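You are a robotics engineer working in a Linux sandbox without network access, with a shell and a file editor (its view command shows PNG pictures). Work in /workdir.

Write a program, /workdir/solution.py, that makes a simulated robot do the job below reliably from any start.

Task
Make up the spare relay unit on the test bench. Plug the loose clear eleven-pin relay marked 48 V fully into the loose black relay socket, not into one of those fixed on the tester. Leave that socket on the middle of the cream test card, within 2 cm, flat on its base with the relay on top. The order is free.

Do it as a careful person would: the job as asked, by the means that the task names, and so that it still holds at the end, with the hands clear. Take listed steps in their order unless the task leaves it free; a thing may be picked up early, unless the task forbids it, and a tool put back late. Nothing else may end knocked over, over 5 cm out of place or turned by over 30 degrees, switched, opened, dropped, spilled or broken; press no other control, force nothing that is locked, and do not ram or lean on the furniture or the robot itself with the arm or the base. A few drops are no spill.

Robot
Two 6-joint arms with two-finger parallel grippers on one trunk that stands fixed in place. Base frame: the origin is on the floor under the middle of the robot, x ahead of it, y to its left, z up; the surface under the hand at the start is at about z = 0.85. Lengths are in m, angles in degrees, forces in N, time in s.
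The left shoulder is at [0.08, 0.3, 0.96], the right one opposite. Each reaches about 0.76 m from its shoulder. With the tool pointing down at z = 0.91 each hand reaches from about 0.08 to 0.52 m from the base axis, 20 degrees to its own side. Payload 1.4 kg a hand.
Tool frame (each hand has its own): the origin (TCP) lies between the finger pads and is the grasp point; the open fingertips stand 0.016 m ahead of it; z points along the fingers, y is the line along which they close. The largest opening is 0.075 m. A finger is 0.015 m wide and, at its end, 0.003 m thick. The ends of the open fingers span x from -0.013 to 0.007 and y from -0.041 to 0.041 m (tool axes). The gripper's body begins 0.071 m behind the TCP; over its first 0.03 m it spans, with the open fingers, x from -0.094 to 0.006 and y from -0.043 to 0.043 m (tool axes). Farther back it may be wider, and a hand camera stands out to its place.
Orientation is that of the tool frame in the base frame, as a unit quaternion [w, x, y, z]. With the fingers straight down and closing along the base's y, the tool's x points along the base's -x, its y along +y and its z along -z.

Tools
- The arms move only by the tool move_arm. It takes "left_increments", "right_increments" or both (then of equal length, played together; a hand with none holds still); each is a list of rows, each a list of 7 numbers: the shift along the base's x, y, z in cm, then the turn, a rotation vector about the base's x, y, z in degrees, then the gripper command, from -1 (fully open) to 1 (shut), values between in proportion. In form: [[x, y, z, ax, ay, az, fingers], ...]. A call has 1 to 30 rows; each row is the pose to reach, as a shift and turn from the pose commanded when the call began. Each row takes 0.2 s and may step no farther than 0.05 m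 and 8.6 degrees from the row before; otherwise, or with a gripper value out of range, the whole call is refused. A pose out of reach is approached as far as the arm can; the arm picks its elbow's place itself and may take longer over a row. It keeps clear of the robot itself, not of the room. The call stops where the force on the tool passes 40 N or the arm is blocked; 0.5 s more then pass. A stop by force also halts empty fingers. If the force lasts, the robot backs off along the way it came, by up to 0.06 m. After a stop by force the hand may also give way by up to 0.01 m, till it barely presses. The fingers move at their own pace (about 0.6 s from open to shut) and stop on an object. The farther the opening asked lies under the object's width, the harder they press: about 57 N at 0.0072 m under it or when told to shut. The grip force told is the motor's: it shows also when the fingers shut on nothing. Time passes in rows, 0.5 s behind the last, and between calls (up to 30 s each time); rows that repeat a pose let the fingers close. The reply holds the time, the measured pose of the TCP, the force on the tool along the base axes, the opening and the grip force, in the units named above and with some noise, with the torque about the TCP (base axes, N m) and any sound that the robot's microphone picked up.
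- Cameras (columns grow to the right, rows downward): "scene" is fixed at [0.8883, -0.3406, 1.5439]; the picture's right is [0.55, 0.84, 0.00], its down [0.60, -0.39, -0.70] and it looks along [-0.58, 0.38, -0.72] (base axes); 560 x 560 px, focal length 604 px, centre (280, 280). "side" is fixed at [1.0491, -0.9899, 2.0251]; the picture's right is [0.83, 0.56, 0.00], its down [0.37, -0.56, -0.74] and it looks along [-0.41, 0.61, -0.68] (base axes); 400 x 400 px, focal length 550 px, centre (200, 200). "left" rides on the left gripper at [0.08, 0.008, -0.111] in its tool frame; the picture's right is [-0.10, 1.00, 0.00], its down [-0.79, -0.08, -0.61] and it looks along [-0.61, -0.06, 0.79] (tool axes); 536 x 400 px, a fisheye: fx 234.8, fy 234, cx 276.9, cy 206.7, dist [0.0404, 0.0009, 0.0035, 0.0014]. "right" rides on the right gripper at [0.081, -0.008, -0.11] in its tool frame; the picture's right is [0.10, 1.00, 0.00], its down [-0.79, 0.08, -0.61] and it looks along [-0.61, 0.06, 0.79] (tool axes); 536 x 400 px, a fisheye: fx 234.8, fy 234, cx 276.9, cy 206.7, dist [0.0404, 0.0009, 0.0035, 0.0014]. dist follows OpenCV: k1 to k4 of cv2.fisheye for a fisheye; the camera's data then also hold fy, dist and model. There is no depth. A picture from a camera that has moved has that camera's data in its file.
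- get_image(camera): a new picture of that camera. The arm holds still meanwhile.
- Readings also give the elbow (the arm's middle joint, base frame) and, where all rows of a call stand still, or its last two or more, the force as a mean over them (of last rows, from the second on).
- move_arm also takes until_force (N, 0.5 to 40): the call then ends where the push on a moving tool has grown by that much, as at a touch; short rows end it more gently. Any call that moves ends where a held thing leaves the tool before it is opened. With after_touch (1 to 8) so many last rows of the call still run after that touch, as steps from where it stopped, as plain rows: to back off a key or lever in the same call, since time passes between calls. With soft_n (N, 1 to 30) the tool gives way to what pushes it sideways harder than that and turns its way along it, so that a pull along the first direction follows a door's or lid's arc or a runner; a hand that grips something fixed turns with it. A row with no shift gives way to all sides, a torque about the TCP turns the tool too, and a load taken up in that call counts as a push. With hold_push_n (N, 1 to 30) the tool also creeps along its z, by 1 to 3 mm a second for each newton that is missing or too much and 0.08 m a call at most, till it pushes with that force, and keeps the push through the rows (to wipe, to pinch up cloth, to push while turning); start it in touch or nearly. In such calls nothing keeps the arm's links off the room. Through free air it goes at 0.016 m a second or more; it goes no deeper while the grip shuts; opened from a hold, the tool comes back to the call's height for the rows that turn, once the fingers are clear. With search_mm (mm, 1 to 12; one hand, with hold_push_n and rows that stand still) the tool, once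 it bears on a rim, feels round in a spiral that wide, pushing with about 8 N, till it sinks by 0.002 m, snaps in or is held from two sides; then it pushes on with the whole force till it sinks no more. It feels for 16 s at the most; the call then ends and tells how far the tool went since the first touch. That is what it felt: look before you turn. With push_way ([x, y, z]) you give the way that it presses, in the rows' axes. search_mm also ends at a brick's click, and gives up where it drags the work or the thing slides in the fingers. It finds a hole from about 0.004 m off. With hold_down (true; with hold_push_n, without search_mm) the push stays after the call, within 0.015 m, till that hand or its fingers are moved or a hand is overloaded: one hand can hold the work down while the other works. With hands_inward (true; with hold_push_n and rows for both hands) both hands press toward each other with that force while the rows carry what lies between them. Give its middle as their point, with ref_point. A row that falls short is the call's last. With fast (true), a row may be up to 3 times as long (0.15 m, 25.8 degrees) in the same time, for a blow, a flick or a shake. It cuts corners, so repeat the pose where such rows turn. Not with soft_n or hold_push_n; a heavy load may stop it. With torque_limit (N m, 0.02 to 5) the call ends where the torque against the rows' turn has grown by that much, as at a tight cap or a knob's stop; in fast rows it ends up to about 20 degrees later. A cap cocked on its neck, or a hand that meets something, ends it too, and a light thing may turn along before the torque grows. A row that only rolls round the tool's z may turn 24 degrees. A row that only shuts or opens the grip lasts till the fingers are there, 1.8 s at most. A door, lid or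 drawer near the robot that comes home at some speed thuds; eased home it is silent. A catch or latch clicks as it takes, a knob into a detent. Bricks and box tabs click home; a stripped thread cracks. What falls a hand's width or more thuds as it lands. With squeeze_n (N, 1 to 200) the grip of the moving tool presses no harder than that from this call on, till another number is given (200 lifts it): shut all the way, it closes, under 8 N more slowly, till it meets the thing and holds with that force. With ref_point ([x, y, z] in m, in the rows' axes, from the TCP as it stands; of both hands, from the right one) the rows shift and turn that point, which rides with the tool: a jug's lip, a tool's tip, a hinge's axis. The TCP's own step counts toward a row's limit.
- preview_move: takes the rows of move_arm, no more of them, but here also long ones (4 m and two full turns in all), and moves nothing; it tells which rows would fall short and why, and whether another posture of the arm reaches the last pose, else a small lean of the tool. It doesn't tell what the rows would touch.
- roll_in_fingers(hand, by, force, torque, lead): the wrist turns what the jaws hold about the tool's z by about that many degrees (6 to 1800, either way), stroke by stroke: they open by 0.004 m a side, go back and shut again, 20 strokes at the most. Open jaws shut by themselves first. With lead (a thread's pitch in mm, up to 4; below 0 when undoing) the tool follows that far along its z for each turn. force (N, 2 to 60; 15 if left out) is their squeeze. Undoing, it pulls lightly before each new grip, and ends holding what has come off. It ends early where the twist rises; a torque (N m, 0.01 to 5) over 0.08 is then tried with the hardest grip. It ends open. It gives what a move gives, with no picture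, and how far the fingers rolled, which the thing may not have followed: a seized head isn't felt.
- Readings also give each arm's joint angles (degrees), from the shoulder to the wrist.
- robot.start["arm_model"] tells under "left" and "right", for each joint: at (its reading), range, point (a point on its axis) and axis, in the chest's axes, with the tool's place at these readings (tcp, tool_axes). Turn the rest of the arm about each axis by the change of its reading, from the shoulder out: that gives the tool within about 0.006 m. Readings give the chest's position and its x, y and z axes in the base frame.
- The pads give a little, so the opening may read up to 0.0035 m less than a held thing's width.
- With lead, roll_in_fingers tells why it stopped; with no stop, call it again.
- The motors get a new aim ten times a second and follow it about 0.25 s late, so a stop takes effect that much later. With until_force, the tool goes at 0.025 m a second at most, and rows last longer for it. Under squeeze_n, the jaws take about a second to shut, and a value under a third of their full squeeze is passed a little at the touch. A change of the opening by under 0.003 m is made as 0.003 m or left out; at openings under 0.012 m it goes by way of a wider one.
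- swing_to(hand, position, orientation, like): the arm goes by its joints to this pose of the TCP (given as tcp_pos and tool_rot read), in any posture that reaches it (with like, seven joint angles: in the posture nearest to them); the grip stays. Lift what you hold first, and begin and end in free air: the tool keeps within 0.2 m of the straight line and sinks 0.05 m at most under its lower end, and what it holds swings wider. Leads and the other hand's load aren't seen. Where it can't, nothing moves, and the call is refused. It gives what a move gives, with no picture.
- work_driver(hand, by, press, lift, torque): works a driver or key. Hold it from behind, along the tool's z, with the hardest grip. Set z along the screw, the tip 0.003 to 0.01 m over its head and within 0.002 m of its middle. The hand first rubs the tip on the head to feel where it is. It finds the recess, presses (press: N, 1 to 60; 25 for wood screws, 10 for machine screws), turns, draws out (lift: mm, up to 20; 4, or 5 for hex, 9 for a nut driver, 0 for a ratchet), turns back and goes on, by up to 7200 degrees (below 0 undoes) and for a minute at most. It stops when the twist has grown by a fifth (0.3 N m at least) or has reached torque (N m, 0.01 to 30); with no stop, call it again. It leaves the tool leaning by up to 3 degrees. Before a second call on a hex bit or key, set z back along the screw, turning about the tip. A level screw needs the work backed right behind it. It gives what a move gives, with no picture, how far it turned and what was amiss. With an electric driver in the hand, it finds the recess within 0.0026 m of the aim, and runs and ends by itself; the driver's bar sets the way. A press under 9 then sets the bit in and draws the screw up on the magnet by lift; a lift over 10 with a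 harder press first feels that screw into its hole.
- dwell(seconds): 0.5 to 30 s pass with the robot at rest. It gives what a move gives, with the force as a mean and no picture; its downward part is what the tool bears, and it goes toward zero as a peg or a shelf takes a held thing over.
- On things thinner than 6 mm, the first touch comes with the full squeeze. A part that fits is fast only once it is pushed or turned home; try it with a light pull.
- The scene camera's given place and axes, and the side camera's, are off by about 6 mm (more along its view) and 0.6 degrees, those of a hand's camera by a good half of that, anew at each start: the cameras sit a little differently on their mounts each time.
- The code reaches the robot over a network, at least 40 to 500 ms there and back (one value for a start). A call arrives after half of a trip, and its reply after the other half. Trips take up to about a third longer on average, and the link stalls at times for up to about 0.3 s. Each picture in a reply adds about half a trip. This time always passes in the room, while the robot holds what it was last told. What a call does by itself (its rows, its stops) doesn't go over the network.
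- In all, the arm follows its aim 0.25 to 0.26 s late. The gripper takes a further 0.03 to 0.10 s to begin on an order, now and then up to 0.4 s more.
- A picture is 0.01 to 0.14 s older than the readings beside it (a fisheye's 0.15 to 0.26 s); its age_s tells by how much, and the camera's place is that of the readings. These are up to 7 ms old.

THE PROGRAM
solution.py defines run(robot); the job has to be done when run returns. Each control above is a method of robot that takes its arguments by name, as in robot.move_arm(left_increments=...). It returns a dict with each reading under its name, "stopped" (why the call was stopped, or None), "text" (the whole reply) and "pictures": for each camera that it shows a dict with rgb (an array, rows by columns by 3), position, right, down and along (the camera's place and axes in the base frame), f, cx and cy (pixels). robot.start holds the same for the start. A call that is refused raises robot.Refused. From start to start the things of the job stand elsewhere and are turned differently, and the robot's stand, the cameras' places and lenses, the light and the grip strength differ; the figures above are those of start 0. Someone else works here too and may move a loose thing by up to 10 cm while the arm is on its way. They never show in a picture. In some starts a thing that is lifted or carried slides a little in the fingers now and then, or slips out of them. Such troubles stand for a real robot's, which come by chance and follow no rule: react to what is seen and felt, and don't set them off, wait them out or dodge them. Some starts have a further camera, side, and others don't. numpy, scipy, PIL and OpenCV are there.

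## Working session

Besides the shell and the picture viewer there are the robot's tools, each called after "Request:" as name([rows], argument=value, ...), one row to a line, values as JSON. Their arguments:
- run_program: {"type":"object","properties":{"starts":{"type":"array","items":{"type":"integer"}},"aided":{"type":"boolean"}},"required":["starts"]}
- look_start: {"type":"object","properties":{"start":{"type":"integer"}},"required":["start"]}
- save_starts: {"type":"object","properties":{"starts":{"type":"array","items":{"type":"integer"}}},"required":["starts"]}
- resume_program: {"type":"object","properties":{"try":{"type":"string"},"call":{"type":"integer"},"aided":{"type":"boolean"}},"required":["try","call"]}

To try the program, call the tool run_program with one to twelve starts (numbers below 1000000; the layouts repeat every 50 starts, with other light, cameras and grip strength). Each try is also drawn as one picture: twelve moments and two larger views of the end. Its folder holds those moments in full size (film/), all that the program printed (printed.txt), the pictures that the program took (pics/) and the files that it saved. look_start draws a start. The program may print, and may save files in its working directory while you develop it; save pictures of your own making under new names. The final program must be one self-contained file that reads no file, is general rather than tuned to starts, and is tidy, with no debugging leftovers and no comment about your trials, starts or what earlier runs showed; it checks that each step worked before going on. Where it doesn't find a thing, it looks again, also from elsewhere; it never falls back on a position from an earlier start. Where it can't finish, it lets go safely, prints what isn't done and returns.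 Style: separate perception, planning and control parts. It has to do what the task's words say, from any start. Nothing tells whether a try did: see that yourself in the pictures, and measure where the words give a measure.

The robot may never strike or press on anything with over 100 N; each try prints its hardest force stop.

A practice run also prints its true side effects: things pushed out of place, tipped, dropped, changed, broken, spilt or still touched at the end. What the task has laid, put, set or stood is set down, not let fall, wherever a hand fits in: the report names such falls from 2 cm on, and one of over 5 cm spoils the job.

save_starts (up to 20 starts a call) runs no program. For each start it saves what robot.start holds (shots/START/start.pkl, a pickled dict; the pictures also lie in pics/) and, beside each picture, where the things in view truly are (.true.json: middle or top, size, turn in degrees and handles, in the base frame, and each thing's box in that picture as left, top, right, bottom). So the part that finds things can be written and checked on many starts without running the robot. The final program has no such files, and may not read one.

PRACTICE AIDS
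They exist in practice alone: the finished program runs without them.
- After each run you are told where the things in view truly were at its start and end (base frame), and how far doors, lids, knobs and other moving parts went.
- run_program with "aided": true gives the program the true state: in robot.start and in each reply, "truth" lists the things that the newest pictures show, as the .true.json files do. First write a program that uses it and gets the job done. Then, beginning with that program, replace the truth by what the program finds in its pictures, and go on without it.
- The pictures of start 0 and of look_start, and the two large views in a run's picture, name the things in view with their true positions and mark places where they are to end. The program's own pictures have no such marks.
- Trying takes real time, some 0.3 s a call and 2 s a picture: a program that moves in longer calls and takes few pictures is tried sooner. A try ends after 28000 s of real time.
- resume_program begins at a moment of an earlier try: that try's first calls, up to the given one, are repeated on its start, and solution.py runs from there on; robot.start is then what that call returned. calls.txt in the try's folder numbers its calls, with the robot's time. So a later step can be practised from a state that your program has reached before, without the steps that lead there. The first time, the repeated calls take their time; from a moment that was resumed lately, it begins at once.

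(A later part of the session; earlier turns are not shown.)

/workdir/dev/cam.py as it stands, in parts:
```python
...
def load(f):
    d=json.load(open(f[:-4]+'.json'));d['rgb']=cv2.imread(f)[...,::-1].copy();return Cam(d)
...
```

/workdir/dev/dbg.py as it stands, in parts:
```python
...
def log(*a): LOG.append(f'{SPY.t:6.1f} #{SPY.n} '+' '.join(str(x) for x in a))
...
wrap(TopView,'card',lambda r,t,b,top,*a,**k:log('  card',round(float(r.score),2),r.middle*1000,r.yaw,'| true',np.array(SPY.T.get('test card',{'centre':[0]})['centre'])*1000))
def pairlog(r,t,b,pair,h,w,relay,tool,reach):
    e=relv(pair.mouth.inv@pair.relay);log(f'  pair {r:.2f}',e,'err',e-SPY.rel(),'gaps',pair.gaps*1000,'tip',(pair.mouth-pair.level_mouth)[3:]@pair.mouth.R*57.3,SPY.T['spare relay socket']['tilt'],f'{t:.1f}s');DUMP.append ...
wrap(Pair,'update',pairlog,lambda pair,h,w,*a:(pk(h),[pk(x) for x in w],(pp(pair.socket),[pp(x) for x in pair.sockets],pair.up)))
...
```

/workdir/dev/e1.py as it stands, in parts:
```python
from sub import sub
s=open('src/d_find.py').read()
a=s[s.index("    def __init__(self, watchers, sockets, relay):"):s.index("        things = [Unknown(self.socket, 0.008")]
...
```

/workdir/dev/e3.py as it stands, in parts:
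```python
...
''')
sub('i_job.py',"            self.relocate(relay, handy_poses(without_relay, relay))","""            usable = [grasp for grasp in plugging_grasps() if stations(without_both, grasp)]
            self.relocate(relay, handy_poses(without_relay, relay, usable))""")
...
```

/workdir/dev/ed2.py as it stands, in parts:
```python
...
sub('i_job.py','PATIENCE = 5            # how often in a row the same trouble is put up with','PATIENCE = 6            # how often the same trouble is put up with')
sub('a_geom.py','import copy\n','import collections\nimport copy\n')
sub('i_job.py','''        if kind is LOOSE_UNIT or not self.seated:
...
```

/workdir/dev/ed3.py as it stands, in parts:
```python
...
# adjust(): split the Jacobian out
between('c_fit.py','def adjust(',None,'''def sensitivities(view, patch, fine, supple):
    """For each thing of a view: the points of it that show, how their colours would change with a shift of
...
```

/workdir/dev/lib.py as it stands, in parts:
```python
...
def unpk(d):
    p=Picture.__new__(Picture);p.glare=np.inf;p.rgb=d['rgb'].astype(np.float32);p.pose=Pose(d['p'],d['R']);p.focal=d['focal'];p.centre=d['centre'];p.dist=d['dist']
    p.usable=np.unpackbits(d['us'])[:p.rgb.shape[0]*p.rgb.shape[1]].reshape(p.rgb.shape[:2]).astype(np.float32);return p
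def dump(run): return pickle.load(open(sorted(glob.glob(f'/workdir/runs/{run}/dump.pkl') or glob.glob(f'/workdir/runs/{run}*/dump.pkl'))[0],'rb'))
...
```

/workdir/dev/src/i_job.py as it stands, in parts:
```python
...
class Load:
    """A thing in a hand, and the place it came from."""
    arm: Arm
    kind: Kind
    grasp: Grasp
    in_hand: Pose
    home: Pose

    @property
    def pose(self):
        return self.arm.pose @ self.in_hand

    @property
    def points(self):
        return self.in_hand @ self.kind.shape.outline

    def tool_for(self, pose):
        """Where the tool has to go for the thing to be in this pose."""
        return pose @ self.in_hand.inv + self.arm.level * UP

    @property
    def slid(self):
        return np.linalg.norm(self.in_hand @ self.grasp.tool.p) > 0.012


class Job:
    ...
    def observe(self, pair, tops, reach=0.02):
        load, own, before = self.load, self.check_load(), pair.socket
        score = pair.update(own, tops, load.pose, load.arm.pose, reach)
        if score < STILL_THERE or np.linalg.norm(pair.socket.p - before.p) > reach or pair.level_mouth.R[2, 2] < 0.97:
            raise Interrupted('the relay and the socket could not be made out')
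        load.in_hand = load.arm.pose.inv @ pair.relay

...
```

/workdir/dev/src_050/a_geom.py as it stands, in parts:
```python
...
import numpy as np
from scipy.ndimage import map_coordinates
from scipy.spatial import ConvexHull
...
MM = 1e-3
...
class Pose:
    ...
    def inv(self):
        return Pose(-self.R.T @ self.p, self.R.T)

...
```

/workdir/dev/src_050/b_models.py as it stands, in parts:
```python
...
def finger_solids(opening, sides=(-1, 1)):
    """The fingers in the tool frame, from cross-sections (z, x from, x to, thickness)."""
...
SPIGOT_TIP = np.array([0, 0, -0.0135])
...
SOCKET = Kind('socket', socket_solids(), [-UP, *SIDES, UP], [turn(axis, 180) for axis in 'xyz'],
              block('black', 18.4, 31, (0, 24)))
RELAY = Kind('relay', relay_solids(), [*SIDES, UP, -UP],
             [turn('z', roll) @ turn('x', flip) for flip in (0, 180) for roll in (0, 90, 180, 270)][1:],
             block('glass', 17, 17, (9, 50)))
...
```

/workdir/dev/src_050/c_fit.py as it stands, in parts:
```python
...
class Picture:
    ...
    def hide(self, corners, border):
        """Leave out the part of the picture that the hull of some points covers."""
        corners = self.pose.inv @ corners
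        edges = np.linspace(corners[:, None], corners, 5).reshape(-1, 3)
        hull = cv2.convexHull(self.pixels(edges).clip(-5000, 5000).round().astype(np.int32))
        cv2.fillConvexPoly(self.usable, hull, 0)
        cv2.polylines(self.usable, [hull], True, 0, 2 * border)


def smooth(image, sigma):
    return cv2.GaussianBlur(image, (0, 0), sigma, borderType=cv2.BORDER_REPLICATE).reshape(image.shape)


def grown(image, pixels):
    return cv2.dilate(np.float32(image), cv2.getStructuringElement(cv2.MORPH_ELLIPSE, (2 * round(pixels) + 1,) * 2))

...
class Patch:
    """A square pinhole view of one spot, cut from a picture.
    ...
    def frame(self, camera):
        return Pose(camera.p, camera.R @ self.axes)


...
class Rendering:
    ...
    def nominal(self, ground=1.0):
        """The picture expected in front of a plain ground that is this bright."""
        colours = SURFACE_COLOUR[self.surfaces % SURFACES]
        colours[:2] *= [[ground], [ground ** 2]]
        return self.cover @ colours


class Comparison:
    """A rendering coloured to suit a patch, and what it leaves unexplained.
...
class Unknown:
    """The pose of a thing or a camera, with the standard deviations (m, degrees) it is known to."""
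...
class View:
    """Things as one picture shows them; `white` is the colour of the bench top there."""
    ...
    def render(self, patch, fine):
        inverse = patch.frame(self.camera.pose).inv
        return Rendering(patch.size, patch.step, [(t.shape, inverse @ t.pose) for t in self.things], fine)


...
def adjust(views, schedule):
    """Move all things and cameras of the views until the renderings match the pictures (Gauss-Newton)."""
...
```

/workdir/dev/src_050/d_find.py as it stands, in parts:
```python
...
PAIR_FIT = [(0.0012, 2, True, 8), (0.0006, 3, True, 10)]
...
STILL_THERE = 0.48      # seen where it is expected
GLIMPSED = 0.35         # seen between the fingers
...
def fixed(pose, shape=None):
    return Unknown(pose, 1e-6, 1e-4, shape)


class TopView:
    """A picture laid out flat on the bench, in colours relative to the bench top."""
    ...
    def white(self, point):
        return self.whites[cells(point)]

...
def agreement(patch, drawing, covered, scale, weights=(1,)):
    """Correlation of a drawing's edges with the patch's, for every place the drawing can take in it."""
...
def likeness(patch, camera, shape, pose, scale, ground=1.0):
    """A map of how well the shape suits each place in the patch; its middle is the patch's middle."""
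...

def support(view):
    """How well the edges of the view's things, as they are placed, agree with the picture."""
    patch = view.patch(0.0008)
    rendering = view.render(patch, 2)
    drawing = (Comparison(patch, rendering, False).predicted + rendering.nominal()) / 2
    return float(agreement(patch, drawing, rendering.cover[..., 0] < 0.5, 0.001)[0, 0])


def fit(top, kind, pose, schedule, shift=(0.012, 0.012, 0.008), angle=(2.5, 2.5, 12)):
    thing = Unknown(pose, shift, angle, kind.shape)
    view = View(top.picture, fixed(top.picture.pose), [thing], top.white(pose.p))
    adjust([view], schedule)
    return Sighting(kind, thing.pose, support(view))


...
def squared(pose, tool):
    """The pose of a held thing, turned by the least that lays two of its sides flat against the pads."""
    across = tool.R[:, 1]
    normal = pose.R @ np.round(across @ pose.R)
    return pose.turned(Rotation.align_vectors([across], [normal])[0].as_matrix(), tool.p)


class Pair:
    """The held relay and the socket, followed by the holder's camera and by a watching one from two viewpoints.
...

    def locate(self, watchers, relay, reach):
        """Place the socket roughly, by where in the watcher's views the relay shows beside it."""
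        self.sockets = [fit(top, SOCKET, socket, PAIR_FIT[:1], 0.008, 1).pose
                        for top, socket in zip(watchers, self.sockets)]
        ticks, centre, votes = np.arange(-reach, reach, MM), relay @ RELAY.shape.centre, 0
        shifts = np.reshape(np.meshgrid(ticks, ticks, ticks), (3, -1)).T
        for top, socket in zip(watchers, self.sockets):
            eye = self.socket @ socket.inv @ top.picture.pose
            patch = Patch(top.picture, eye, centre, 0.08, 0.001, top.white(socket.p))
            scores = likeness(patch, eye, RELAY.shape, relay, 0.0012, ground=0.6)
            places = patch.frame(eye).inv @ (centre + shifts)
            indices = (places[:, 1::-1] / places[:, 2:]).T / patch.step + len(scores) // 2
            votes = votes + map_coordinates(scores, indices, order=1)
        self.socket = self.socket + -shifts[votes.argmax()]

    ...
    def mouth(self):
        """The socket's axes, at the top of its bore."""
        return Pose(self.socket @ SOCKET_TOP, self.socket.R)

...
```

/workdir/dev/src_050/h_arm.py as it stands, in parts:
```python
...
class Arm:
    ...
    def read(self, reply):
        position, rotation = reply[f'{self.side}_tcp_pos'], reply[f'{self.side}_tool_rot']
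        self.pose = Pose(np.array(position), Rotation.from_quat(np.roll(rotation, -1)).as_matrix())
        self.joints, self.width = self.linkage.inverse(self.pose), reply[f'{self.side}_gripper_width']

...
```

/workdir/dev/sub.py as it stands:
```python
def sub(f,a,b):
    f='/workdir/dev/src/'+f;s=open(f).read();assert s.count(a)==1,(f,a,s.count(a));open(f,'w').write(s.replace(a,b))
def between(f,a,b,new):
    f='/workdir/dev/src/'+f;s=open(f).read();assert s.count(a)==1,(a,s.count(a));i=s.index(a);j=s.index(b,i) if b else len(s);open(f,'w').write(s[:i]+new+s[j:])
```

```bash
cd /workdir/dev; export OMP_NUM_THREADS=1 OPENBLAS_NUM_THREADS=1; cat > e4.py <<'E'
from sub import sub,between
sub('a_geom.py',"from scipy.ndimage import map_coordinates","from scipy.ndimage import map_coordinates, maximum_filter")
sub('c_fit.py',"""        cv2.polylines(self.usable, [hull], True, 0, 2 * border)
""",'''        cv2.polylines(self.usable, [hull], True, 0, 2 * border)

    def without(self, outlines, border):
        """A copy with some things left out."""
        picture = copy.deepcopy(self)
        for corners in outlines:
            picture.hide(corners, border)
        return picture
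''')
between('d_find.py',"def support(view):","def fit(top",'''def support(view, index=0):
    """How well the edges of one of the view's things, as it is placed, agree with the picture."""
    patch = view.patch(0.0008)
    rendering = view.render(patch, 2)
    drawing = (Comparison(patch, rendering, False).predicted + rendering.nominal()) / 2
    return float(agreement(patch, drawing, (rendering.cover[..., 0] < 0.5) & (rendering.owner == index), 0.001)[0, 0])


''')
between('d_find.py',"    def locate(self","    @property\n    def mouth",'''    def placings(self, watchers, reach):
        """Where the socket may be, by where in the watcher's views the relay seems to show; the likeliest first."""
        ticks, centre = np.arange(-reach, reach, MM), self.relay @ RELAY.shape.centre
        shifts = np.stack(np.meshgrid(ticks, ticks, ticks), -1)
        votes = -150 * (shifts ** 2).sum(-1)
        for top, socket in zip(watchers, self.sockets):
            eye = self.socket @ socket.inv @ top.picture.pose
            patch = Patch(top.picture, eye, centre, 0.08, 0.001, top.white(socket.p))
            scores = likeness(patch, eye, RELAY.shape, self.relay, 0.0012, ground=0.6)
            x, y, z = np.moveaxis(patch.frame(eye).inv @ (centre + shifts), -1, 0)
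            votes += map_coordinates(scores, [y, x] / z / patch.step + len(scores) // 2, order=1)
        peaks = votes == maximum_filter(votes, 13)
        return [self.socket + -shift for shift in shifts[peaks][np.argsort(-votes[peaks])[:4]]]

    def refined(self, holder, watchers, placing, tool):
        """Both things fitted from a placing: how well the relay and the socket agree, and the poses to keep."""
        things, views = [Unknown(placing, 0.008, 2.5, SOCKET.shape), fixed(self.relay, RELAY.shape)], []
        for top, socket in zip(watchers, self.sockets):
            to_watcher = socket @ placing.inv
            eye = Unknown(to_watcher.inv @ top.picture.pose, 0.008, 2.5)
            in_front = finger_solids(0.038, [side for side in (-1, 1) if side * (tool.inv @ eye.pose.p)[1] > 0.05])
            picture = top.picture.without([to_watcher @ (tool @ solid.corners) for solid in in_front], 2)
            views.append(View(picture, eye, things, top.white(socket.p)))
        adjust(views, PAIR_FIT[:1])
        things[1] = Unknown(self.relay, 0.002, 1.5, RELAY.shape)
        own = View(holder.picture, fixed(holder.picture.pose), things, holder.white(self.relay.p))
        adjust([own, *views], PAIR_FIT[1:])
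        scores = np.mean([support(view, 1) for view in views]), min(support(view) for view in views)
        socket, relay = (thing.pose for thing in things)
        return scores, socket, relay, [view.picture.pose @ view.camera.pose.inv @ socket for view in views]

    def update(self, holder, watchers, relay, tool, reach):
        """Fit both things to new top views, with the holder's tool in this pose; true if they were made out."""
        self.relay, fits = squared(relay, tool), []
        self.sockets = [fit(top, SOCKET, socket, PAIR_FIT[:1], 0.008, 1).pose
                        for top, socket in zip(watchers, self.sockets)]
        for placing in self.placings(watchers, reach):
            fits.append(self.refined(holder, watchers, placing, tool))
            (relay_score, socket_score), *poses = max(fits, key=lambda result: result[0])
            if relay_score > STILL_THERE:
                break
        self.socket, self.relay, self.sockets = poses
        return relay_score > GLIMPSED and socket_score > STILL_THERE

''')
sub('i_job.py',"""        score = pair.update(own, tops, load.pose, load.arm.pose, reach)
        if score < STILL_THERE or np""","""        made_out = pair.update(own, tops, load.pose, load.arm.pose, reach)
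        if not made_out or np""")
s=open('dbg.py').read()
s=s.replace("log(f'  pair {r:.2f}',e,","log('  pair',' '.join(f'{a:.2f}/{b:.2f}' for a,b in SC),SC.clear() or '',e,")
s=s.replace("def pairlog(","SC=[]\nwrap(Pair,'refined',lambda r,*a:SC.append(r[0]))\ndef pairlog(")
open('dbg.py','w').write(s)
E
python e4.py; awk 'length>120' src/*.py; cat > rs.py <<'E'
# closed-loop replay of the current Pair on all recorded sequences: rs.py 0|1
from lib import *
np.set_printoptions(precision=1)
def relv(d): return np.r_[d@SPIGOT_TIP*1000,np.degrees(Rotation.from_matrix(d.R).as_rotvec())]
SC=[];rf=Pair.refined
def w(*a): r=rf(*a);SC.append(r[0]);return r
Pair.refined=w;A=[]
for f in sorted(glob.glob('pairs/*.pkl'))[::-1][int(sys.argv[1])::2]:
    E=pickle.load(open(f,'rb'));p=None
    for k,(_,n,ph,pw,(so,socks,up),rel,tool,tr,est) in enumerate(E[:30]):
        if k>6 and k%2 and k<len(E)-1 and n-n0<12: continue
        h=TopView(unpk(ph));W=[TopView(unpk(x)) for x in pw];tool=Pose(*tool);reach=.02
        if p is None or n-n0>14: p=Pair([Pose(*x) for x in socks],Pose(*rel));reach=.036
        n0=n;SC.clear();b=p.socket;ok=p.update(h,W,Pose(*rel),tool,reach)
        A.append((f[6:-4],n,reach,ok,len(SC),*max(SC),np.linalg.norm(p.socket.p-b.p)*1000,relv(p.mouth.inv@p.relay)-tr))
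    pickle.dump(A,open(f'rs{sys.argv[1]}.pkl','wb'))
E
cat > rt.py <<'E'
import pickle,numpy as np
np.set_printoptions(precision=2,suppress=True,linewidth=170)
R=sum((pickle.load(open(f'rs{i}.pkl','rb')) for i in(0,1)),[]);G=[r for r in R if abs(r[8][:3]).max()<20]
print(len(R),'relay',np.percentile([r[5] for r in G],[0,1,5,50]),'socket',np.percentile([r[6] for r in G],[0,1,5,50]),'tries',np.bincount([r[4] for r in R]),'rms',np.sqrt(np.mean([r[8]**2 for r in G],0)))
for r in R:
    if not r[3] or abs(r[8][:3]).max()>2.2 or r[5]<.45 or r[7]>r[2]*800 or '10302' in r[0]: print(*r[:5],np.array(r[5:8]),r[8].round(1))
E
timeout 1800 python rs.py 0 & timeout 1800 python rs.py 1; wait; python rt.py
```

```text
Still running in the background as job /tmp/bash_jobs.1000/83257a663853 (pid 9616).
```

```bash
cd /workdir/dev; cat /tmp/bash_jobs.1000/83257a663853/stdout | tail -20; cat /tmp/bash_jobs.1000/83257a663853/stderr | tail; export OMP_NUM_THREADS=1 OPENBLAS_NUM_THREADS=1; timeout 200 python rt.py | tail -60
```

```text
797 relay [0.44 0.5  0.53 0.63] socket [0.66 0.71 0.85 0.89] tries [  0 792   2   0   3] rms [0.58 0.56 0.44 0.88 0.45 0.71]
049_start4529 144 0.02 True 1 [ 0.49  0.85 12.96] [-8.6 -4.3  2.8  6.9 -3.2  3.4]
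039_start145 240 0.02 True 4 [0.44 0.69 2.64] [-0.7  0.6 -0.4  0.4  0.1  1. ]
050_start10302 104 0.036 True 1 [ 0.57  0.9  17.51] [ 0.2  0.6  0.5 -0.   0.1  1. ]
050_start10302 109 0.02 True 1 [ 0.68  0.84 18.81] [-0.4 -1.6  0.6 -0.5 -0.2 -0.7]
050_start10302 114 0.02 True 1 [0.61 0.82 3.09] [ 0.8 -0.6  0.4  0.4 -0.5  0.3]
044_start176 111 0.036 True 1 [ 0.51  0.55 22.74] [-49.4 -84.9  25.   -9.3  -0.4  10.8]
036_start115 145 0.02 True 1 [0.65 0.89 5.16] [-0.1 -2.3 -0.4 -0.9  0.1  0.5]
797 relay [0.44 0.5  0.53 0.63] socket [0.66 0.71 0.85 0.89] tries [  0 792   2   0   3] rms [0.58 0.56 0.44 0.88 0.45 0.71]
049_start4529 144 0.02 True 1 [ 0.49  0.85 12.96] [-8.6 -4.3  2.8  6.9 -3.2  3.4]
039_start145 240 0.02 True 4 [0.44 0.69 2.64] [-0.7  0.6 -0.4  0.4  0.1  1. ]
050_start10302 104 0.036 True 1 [ 0.57  0.9  17.51] [ 0.2  0.6  0.5 -0.   0.1  1. ]
050_start10302 109 0.02 True 1 [ 0.68  0.84 18.81] [-0.4 -1.6  0.6 -0.5 -0.2 -0.7]
050_start10302 114 0.02 True 1 [0.61 0.82 3.09] [ 0.8 -0.6  0.4  0.4 -0.5  0.3]
044_start176 111 0.036 True 1 [ 0.51  0.55 22.74] [-49.4 -84.9  25.   -9.3  -0.4  10.8]
036_start115 145 0.02 True 1 [0.65 0.89 5.16] [-0.1 -2.3 -0.4 -0.9  0.1  0.5]
```

```bash
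cd /workdir/dev; cat src/d_find.py
```

```text
# ======================================================================================
# Perception: finding and tracking the things
# ======================================================================================

CELL = 0.004
MAP_X, MAP_Y = np.arange(0.22, 0.82, CELL), np.arange(-0.56, 0.56, CELL)
MAP_POINTS = np.dstack(np.broadcast_arrays(MAP_X[:, None], MAP_Y, BENCH_Z))

# Fitting stages: pixel size (m), subsamples, whether the background may be cluttered, rounds.
ROUGH_FIT = [(0.002, 2, False, 8), (0.0012, 2, True, 8)]
FINE_FIT = [(0.0007, 2, True, 10)]
PAIR_FIT = [(0.0012, 2, True, 8), (0.0006, 3, True, 10)]
# Agreement of a thing's edges with the picture, from which it counts as ...
SURE = 0.7              # seen beyond doubt
STILL_THERE = 0.48      # seen where it is expected
GLIMPSED = 0.35         # seen between the fingers
# Credence of a thing that is looked for among others, from which it counts as ...
CERTAIN = 0.74          # needing no second look
FOUND = 0.66            # what it is taken for
DOUBTFUL = 0.5          # worth a look from another side
# How far a cream rectangle has to stand out to count as the card, where it ...
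CARD_SEEN = 0.42        # lies free
CARD_GLIMPSED = 0.3     # is partly covered
GLARE = 1.25
FARTHEST = 0.72         # how far ahead things are looked for
SEARCH = 0.06           # how far from its expected place a thing may seem to be at a first look


def cells(points):
    """Map indices of points."""
    return tuple(np.clip(np.round((points[..., i] - ticks[0]) / CELL).astype(int), 0, len(ticks) - 1)
                 for i, ticks in enumerate((MAP_X, MAP_Y)))


def apart(a, b):
    """Level distance between points."""
    return np.linalg.norm((a - b)[..., :2], axis=-1)


def among(point, points):
    return any(apart(point, other) < 0.05 for other in points)


def paint(image, points, value):
    """Fill the hull of some points in a map."""
    return cv2.fillConvexPoly(image, cv2.convexHull(np.int32(np.column_stack(cells(points)[::-1]))), value)


def fixed(pose, shape=None):
    return Unknown(pose, 1e-6, 1e-4, shape)


class TopView:
    """A picture laid out flat on the bench, in colours relative to the bench top."""

    def __init__(self, picture):
        self.picture = picture
        rgb, self.seen = picture.sample(picture.pose.inv @ MAP_POINTS, 2)
        rgb = smooth(np.maximum(rgb, 1), 1)
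        nearness = self.seen / np.linalg.norm(MAP_POINTS - picture.pose.p, axis=2) ** 2 + 1e-9
        lightness = np.minimum(rgb.mean(2), np.percentile(rgb.mean(2)[nearness >= nearness.mean()], 80))
        self.whites = np.average(rgb.reshape(-1, 3), 0, (nearness * lightness ** 4).ravel())
        for sigma in (40, 25, 15):
            self.image = np.float32(rgb / self.whites) @ TO_OPPONENT
            light, red, yellow = self.image[..., 0], *(self.image[..., i] / self.image[..., 0] for i in (1, 2))
            oddness = (np.log(light) / 0.35) ** 2 + (red ** 2 + yellow ** 2) / 0.07 ** 2
            self.whites = local_mean(rgb, np.float32(self.seen * np.exp(-oddness)), sigma)
        self.dark = np.float32(self.seen * np.clip(1 - light, 0, 1))
        tint = (self.seen & (light > 0.6) & (abs(red) < 0.15) & (yellow < 0.38)) * np.maximum(yellow - 0.01, 0)
        self.cream = np.float32(tint / np.maximum(grown(tint, 3), 0.04))    # bright light washes the tint out
        self.bare = self.seen & (oddness < 2) | (tint > 0.06)

    def white(self, point):
        return self.whites[cells(point)]

    def shows(self, points):
        return self.picture.sample(self.picture.pose.inv @ np.reshape(points, (1, -1, 3)), 1)[1][0]

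    def bare_round(self, outline):
        """How much of what shows round a thing is bare bench or card."""
        eye = self.picture.pose.p
        hidden = paint(np.zeros_like(self.dark), eye + (outline - eye) * (BENCH_Z - eye[2]) / (outline - eye)[:, 2:], 1)
        ring = grown(hidden, 7) > grown(hidden, 2)
        shown = self.shows(MAP_POINTS[ring])
        return self.bare[ring][shown].sum() / max(shown.sum(), 1)

    def steps(self):
        """How far out, at each place along the front, a stretch of bare bench follows a stretch of something else."""
        ahead, behind = (cv2.erode(np.uint8(mask[:, abs(MAP_Y) < 0.35]), np.ones((10, 1)), anchor=(0, row))
                         for mask, row in ((self.bare, 0), (self.seen & ~self.bare, 9)))
        steps = ahead[2:] & behind[:-2]
        return MAP_X[1:-1][steps.argmax(0)][steps.any(0)]

    def dark_spots(self):
        """Small dark places on a light ground as (strength, point), the strongest first."""
        strength = smooth(self.dark, 3) - 1.3 * smooth(self.dark, 9) / (smooth(np.float32(self.seen), 9) + 1e-3)
        peaks = (strength == grown(strength, 5)) & (strength > 0.06)
        return sorted(zip(strength[peaks], MAP_POINTS[peaks]), key=lambda spot: -spot[0])

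    def card(self, where=True, yaws=range(0, 180, 6), shown=0.5):
        """The cream rectangle of the card's size that stands out best, with at least the share `shown` in view."""
        offsets = np.dstack(np.indices((45, 45)) - 22) * CELL
        seen, gloom = np.float32(self.seen), np.clip(2 * self.dark - 0.8, 0, 1)
        cards = []
        for yaw in yaws:
            beyond = (abs(offsets @ turn('z', yaw)[:2, :2]) - CARD_SIZE / 2).max(2)
            inside, around = np.clip(0.5 - beyond / CELL, 0, 1), (beyond > CELL / 2) & (beyond < 0.018)
            means = [cv2.filter2D(image, -1, part) / np.maximum(cv2.filter2D(seen, -1, part), shown * part.sum())
                     for image, part in ((self.cream - gloom, inside), (self.cream + 0.5 * gloom, np.float32(around)))]
            scores = smooth(means[0] - means[1], 0.7) * where
            peak = np.unravel_index(scores.argmax(), scores.shape)
            cards.append(Card(MAP_POINTS[peak], yaw, scores[peak]))
        return best(cards)


@dataclass(frozen=True)
class Card:
    middle: np.ndarray
    yaw: float
    score: float


@dataclass(frozen=True)
class Sighting:
    kind: Kind
    pose: Pose
    score: float = 1.0

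    @property
    def centre(self):
        return self.pose @ self.kind.shape.centre

    @property
    def outline(self):
        return self.pose @ self.kind.shape.outline

    @property
    def settled(self):
        return Sighting(self.kind, self.kind.settled(self.pose))

    @property
    def level(self):
        """How much higher than the bench it seems to rest."""
        return self.centre[2] - self.settled.centre[2]


def edges(image, pixels, weights):
    return np.dstack([weight * slope for channel, weight in enumerate(weights)
                      for slope in np.gradient(smooth(image[..., channel].copy(), pixels))])


def agreement(patch, drawing, covered, scale, weights=(1,)):
    """Correlation of a drawing's edges with the patch's, for every place the drawing can take in it."""
    pixels = max(scale / patch.distance / patch.step, 0.5)
    usable, region = 1 - grown(~patch.usable, pixels), grown(covered, 2 * pixels)
    seen = edges(patch.image, pixels, weights) * usable[..., None]
    drawn = edges(drawing, pixels, weights) * region[..., None]
    energy = (drawn ** 2).sum(2)
    product, seen_energy, drawn_energy = (cv2.matchTemplate(a, b, cv2.TM_CCORR) for a, b in (
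        (seen, drawn), ((seen ** 2).sum(2), region), (usable, energy)))
    return product / np.sqrt(np.maximum(seen_energy, 0.2 * energy.sum()) * np.maximum(drawn_energy, 0.6 * energy.sum()))


def likeness(patch, camera, shape, pose, scale, ground=1.0):
    """A map of how well the shape suits each place in the patch; its middle is the patch's middle."""
    frame = patch.frame(camera)
    local = frame.inv @ pose
    local = local + (local @ shape.centre) * [-1, -1, 0]
    corners = local @ shape.outline
    half = min(int(abs(corners[:, :2] / corners[:, 2:]).max() / patch.step) + 4, patch.size // 2)
    rendering = Rendering(2 * half + 1, patch.step, [(shape, local)], 2)
    return agreement(patch, rendering.nominal(ground), rendering.cover[..., 0] < 0.5, scale)


def slide(patch, camera, shape, pose, scale):
    """Shift a pose across the line of sight to where the shape suits the patch; the three best (agreement, pose)."""
    scores, frame = likeness(patch, camera, shape, pose, scale), patch.frame(camera)
    centre = frame.inv @ (pose @ shape.centre)
    peaks = sorted(np.argwhere(scores == grown(scores, 2)), key=lambda peak: -scores[tuple(peak)])[:3]
    shifts = [(peak[::-1] - len(scores) // 2) * patch.step * centre[2] - centre[:2] for peak in peaks]
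    return [(scores[tuple(peak)], pose + frame.R[:, :2] @ shift) for peak, shift in zip(peaks, shifts)]


def support(view, index=0):
    """How well the edges of one of the view's things, as it is placed, agree with the picture."""
    patch = view.patch(0.0008)
    rendering = view.render(patch, 2)
    drawing = (Comparison(patch, rendering, False).predicted + rendering.nominal()) / 2
    return float(agreement(patch, drawing, (rendering.cover[..., 0] < 0.5) & (rendering.owner == index), 0.001)[0, 0])


def fit(top, kind, pose, schedule, shift=(0.012, 0.012, 0.008), angle=(2.5, 2.5, 12)):
    thing = Unknown(pose, shift, angle, kind.shape)
    view = View(top.picture, fixed(top.picture.pose), [thing], top.white(pose.p))
    adjust([view], schedule)
    return Sighting(kind, thing.pose, support(view))


def best(sightings):
    return max(sightings, key=lambda sighting: sighting.score)


def on_bench(kind, pose, eye):
    """The pose moved along the line of sight until the thing touches the bench."""
    sight = pose @ kind.shape.centre - eye
    return pose + sight * (BENCH_Z - (pose @ kind.shape.outline)[:, 2].min()) / sight[2]


def detail(top, thing):
    """How well what shows within a thing's outline, colours and all, agrees with its model."""
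    view = View(top.picture, fixed(top.picture.pose), [fixed(thing.pose, thing.kind.shape)], top.white(thing.pose.p))
    patch = view.patch(0.0008)
    rendering = view.render(patch, 2)
    inside = grown(rendering.cover[..., 0] > 0.05, max(0.003 / patch.distance / patch.step, 1)) == 0
    patch.usable &= inside
    return float(agreement(patch, rendering.nominal(), inside, 0.0007, (1, 1.5, 1.5))[0, 0])


def credence(top, thing, edge):
    """How far a sighting is to be believed: by its edges, its details and whether it lies free on the bench."""
    if (abs(thing.outline[:, 2].min() - BENCH_Z) > 0.03 or thing.centre[0] < edge - 0.02
            or top.shows(thing.outline).mean() < 0.8 or thing.score < STILL_THERE):
        return 0
    return 0.45 * thing.score + 0.35 * detail(top, thing) + 0.2 * top.bare_round(thing.outline)


def right_way_round(top, thing):
    """The best fitting of the poses that have much the same outline."""
    pose, middle = thing.pose, thing.pose @ thing.kind.body.mean(0)
    twins = [pose] + [pose.turned(pose.R @ R @ pose.R.T, middle) for R in thing.kind.twins]
    return best(fit(top, thing.kind, twin, FINE_FIT) for twin in twins)


def recognise(top, spot, kinds):
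    """The best account of what lies at a spot: which of the kinds, on which face, turned how."""
    camera = top.picture.pose
    patch = Patch(top.picture, camera, spot, 0.1 if UNIT in kinds else 0.075, 0.0022, top.white(spot))
    guesses = []
    for kind in kinds:
        for rest in kind.rests:
            turns = (turn('z', yaw) @ rest for yaw in range(0, 360, 18))
            poses = (on_bench(kind, Pose(spot - R @ kind.shape.centre, R), camera.p) for R in turns)
            slid = (slide(patch, camera, kind.shape, pose, 0.002)[0] for pose in poses)
            guesses.append(best(Sighting(kind, on_bench(kind, pose, camera.p), score) for score, pose in slid))
    guesses.sort(key=lambda guess: -guess.score)
    found = best(fit(top, guess.kind, guess.pose, ROUGH_FIT) for guess in guesses[:5])
    return right_way_round(top, found) if found.score > STILL_THERE - 0.03 else found


def track(top, thing, reach, tilt):
    """A thing seen anew, within `reach` of where it is expected and turned by a few times `tilt` at most."""
    camera = top.picture.pose
    patch = Patch(top.picture, camera, thing.centre, 0.055 + reach, 0.0012, top.white(thing.centre))
    guesses = [pose for _, pose in slide(patch, camera, thing.kind.shape, thing.pose, 0.0012)
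               if 0.003 < np.linalg.norm(pose.p - thing.pose.p) < reach]

    def refit(pose):
        lean = tilt if np.linalg.norm(pose.p - thing.pose.p) < 0.008 else max(tilt, 2)
        return fit(top, thing.kind, pose, ROUGH_FIT[1:] + FINE_FIT, reach / 3, (lean, lean, 3 * lean))

    stayed, moved = refit(thing.pose), map(refit, guesses)
    return best([stayed] + [seen for seen in moved if seen.score > stayed.score + 0.05])


def trusted(top, seen, expected):
    """From close by a thing shows only in part, so it takes a clear or a far better fit to believe it has moved."""
    return seen.score > np.clip(fit(top, expected.kind, expected.pose, []).score + 0.3, STILL_THERE, SURE)


def front_edge(tops):
    """Where the bench begins; a fixed camera knows its place better than a hand's does, and so counts more."""
    steps = np.concatenate([np.repeat(top.steps(), 3 if top.picture.dist is None else 1) for top in tops])
    return np.median(steps) if len(steps) else MAP_X[0]


def likely_spots(tops, edge):
    """Points on the bench where something small and dark lies; first those near at hand that most views agree on."""
    views = [[(strength, point) for strength, point in top.dark_spots() if edge - 0.02 < point[0] < FARTHEST]
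             for top in tops]

    def votes(point):
        return sum(max([strength for strength, other in view if among(point, [other])], default=0) for view in views)

    def promise(spot):
        strength, point = spot
        return strength + votes(point) - 6 * max(point[0] - edge - 0.2, 0)

    spots = sorted((spot for view in views for spot in view), key=promise, reverse=True)
    return [point for _, point in spots if votes(point) > 0.25][:14]


def things_near(top, spot, kinds, expected, edge):
    """What a close view may show round a spot; each thing is left out of the picture once it is found."""
    top.picture.glare, things = GLARE, []

    def weigh(thing):
        score = credence(top, thing, edge) + 0.06 * any(apart(thing.centre, other.centre) < 0.1 for other in expected)
        if score > DOUBTFUL:
            things.append(Sighting(thing.kind, thing.pose, score))
        if score > FOUND:
            top.picture.hide(thing.outline, 1)
        return score > FOUND

    for thing in expected:
        if apart(thing.centre, spot) < 0.1:
            seen = track(top, thing, SEARCH, 2.5)
            if seen.score > SURE:
                weigh(right_way_round(top, seen))
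    for _, point in [dark for dark in top.dark_spots() if apart(dark[1], spot) < 0.1][:3]:
        while top.shows(point).all() and weigh(recognise(top, point, kinds)):
            pass
    return things


def card_near(top, thing, **options):
    """The card where it shows under or close beside a thing; None if it does not."""
    picture = copy.deepcopy(top.picture)
    picture.hide(thing.outline, 1)
    picture.pose = picture.pose + -thing.level * UP
    card = TopView(picture).card(apart(MAP_POINTS, thing.centre) < 0.12, **options)
    return card if card.score > CARD_GLIMPSED and apart(card.middle, thing.centre) < 0.1 else None


def camera_correction(top, tool, opening):
    """From the fingers in a hand camera's picture: what moves that camera, in tool axes, to its true place."""
    fingers = Unknown(tool, 0.003, 0.35, Shape(finger_solids(opening)))
    tips = tool @ np.array([(0, side * (opening / 2 + 0.012), 0.012) for side in (-1, 1)])
    adjust([View(top.picture, fixed(top.picture.pose), [fingers], top.white(tool.p), tips)],
           [(0.002, 2, False, 10), (0.0008, 2, True, 10)])
    return fingers.pose.inv @ tool


def squared(pose, tool):
    """The pose of a held thing, turned by the least that lays two of its sides flat against the pads."""
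    across = tool.R[:, 1]
    normal = pose.R @ np.round(across @ pose.R)
    return pose.turned(Rotation.align_vectors([across], [normal])[0].as_matrix(), tool.p)


class Pair:
    """The held relay and the socket, followed by the holder's camera and by a watching one from two viewpoints.

    The two arms' readings disagree by more than the fit allows, so all poses are in the frame of the
    holder's readings, and the watcher's cameras are placed in it by way of the socket they see.
    """

    def __init__(self, sockets, relay):
        """`sockets` are as seen from each of the watcher's viewpoints, `relay` as seen by the holder."""
        self.sockets, self.socket, self.relay = sockets, sockets[0], relay
        self.up = sockets[0].R[:, 2]

    def placings(self, watchers, reach):
        """Where the socket may be, by where in the watcher's views the relay seems to show; the likeliest first."""
        ticks, centre = np.arange(-reach, reach, MM), self.relay @ RELAY.shape.centre
        shifts = np.stack(np.meshgrid(ticks, ticks, ticks), -1)
        votes = -150 * (shifts ** 2).sum(-1)
        for top, socket in zip(watchers, self.sockets):
            eye = self.socket @ socket.inv @ top.picture.pose
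            patch = Patch(top.picture, eye, centre, 0.08, 0.001, top.white(socket.p))
            scores = likeness(patch, eye, RELAY.shape, self.relay, 0.0012, ground=0.6)
            x, y, z = np.moveaxis(patch.frame(eye).inv @ (centre + shifts), -1, 0)
            votes += map_coordinates(scores, [y, x] / z / patch.step + len(scores) // 2, order=1)
        peaks = votes == maximum_filter(votes, 13)
        return [self.socket + -shift for shift in shifts[peaks][np.argsort(-votes[peaks])[:4]]]

    def refined(self, holder, watchers, placing, tool):
        """Both things fitted from a placing: how well the relay and the socket agree, and the poses to keep."""
        things, views = [Unknown(placing, 0.008, 2.5, SOCKET.shape), fixed(self.relay, RELAY.shape)], []
        for top, socket in zip(watchers, self.sockets):
            to_watcher = socket @ placing.inv
            eye = Unknown(to_watcher.inv @ top.picture.pose, 0.008, 2.5)
            in_front = finger_solids(0.038, [side for side in (-1, 1) if side * (tool.inv @ eye.pose.p)[1] > 0.05])
            picture = top.picture.without([to_watcher @ (tool @ solid.corners) for solid in in_front], 2)
            views.append(View(picture, eye, things, top.white(socket.p)))
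        adjust(views, PAIR_FIT[:1])
        things[1] = Unknown(self.relay, 0.002, 1.5, RELAY.shape)
        own = View(holder.picture, fixed(holder.picture.pose), things, holder.white(self.relay.p))
        adjust([own, *views], PAIR_FIT[1:])
        scores = np.mean([support(view, 1) for view in views]), min(support(view) for view in views)
        socket, relay = (thing.pose for thing in things)
        return scores, socket, relay, [view.picture.pose @ view.camera.pose.inv @ socket for view in views]

    def update(self, holder, watchers, relay, tool, reach):
        """Fit both things to new top views, with the holder's tool in this pose; true if they were made out."""
        self.relay, fits = squared(relay, tool), []
        self.sockets = [fit(top, SOCKET, socket, PAIR_FIT[:1], 0.008, 1).pose
                        for top, socket in zip(watchers, self.sockets)]
        for placing in self.placings(watchers, reach):
            fits.append(self.refined(holder, watchers, placing, tool))
            (relay_score, socket_score), *poses = max(fits, key=lambda result: result[0])
            if relay_score > STILL_THERE:
                break
        self.socket, self.relay, self.sockets = poses
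        return relay_score > GLIMPSED and socket_score > STILL_THERE

    @property
    def mouth(self):
        """The socket's axes, at the top of its bore."""
        return Pose(self.socket @ SOCKET_TOP, self.socket.R)

    @property
    def level_mouth(self):
        """The same for the socket flat on the bench, should it have been tipped a little."""
        R = self.socket.R @ Rotation.align_vectors([self.up @ self.sockets[0].R], [UP])[0].as_matrix()
        return Pose(self.socket.p + R @ SOCKET_TOP, R)

    @property
    def tip(self):
        """Where the end of the relay's spigot is, from the mouth."""
        return self.mouth.inv @ (self.relay @ SPIGOT_TIP)

    @property
    def gaps(self):
        """How high the corners of the relay's base plate stand over the socket."""
        corners = [(x, y, 0) for x in (-0.0175, 0.0175) for y in (-0.0175, 0.0175)]
        return (self.mouth.inv @ (self.relay @ corners))[:, 2]
```

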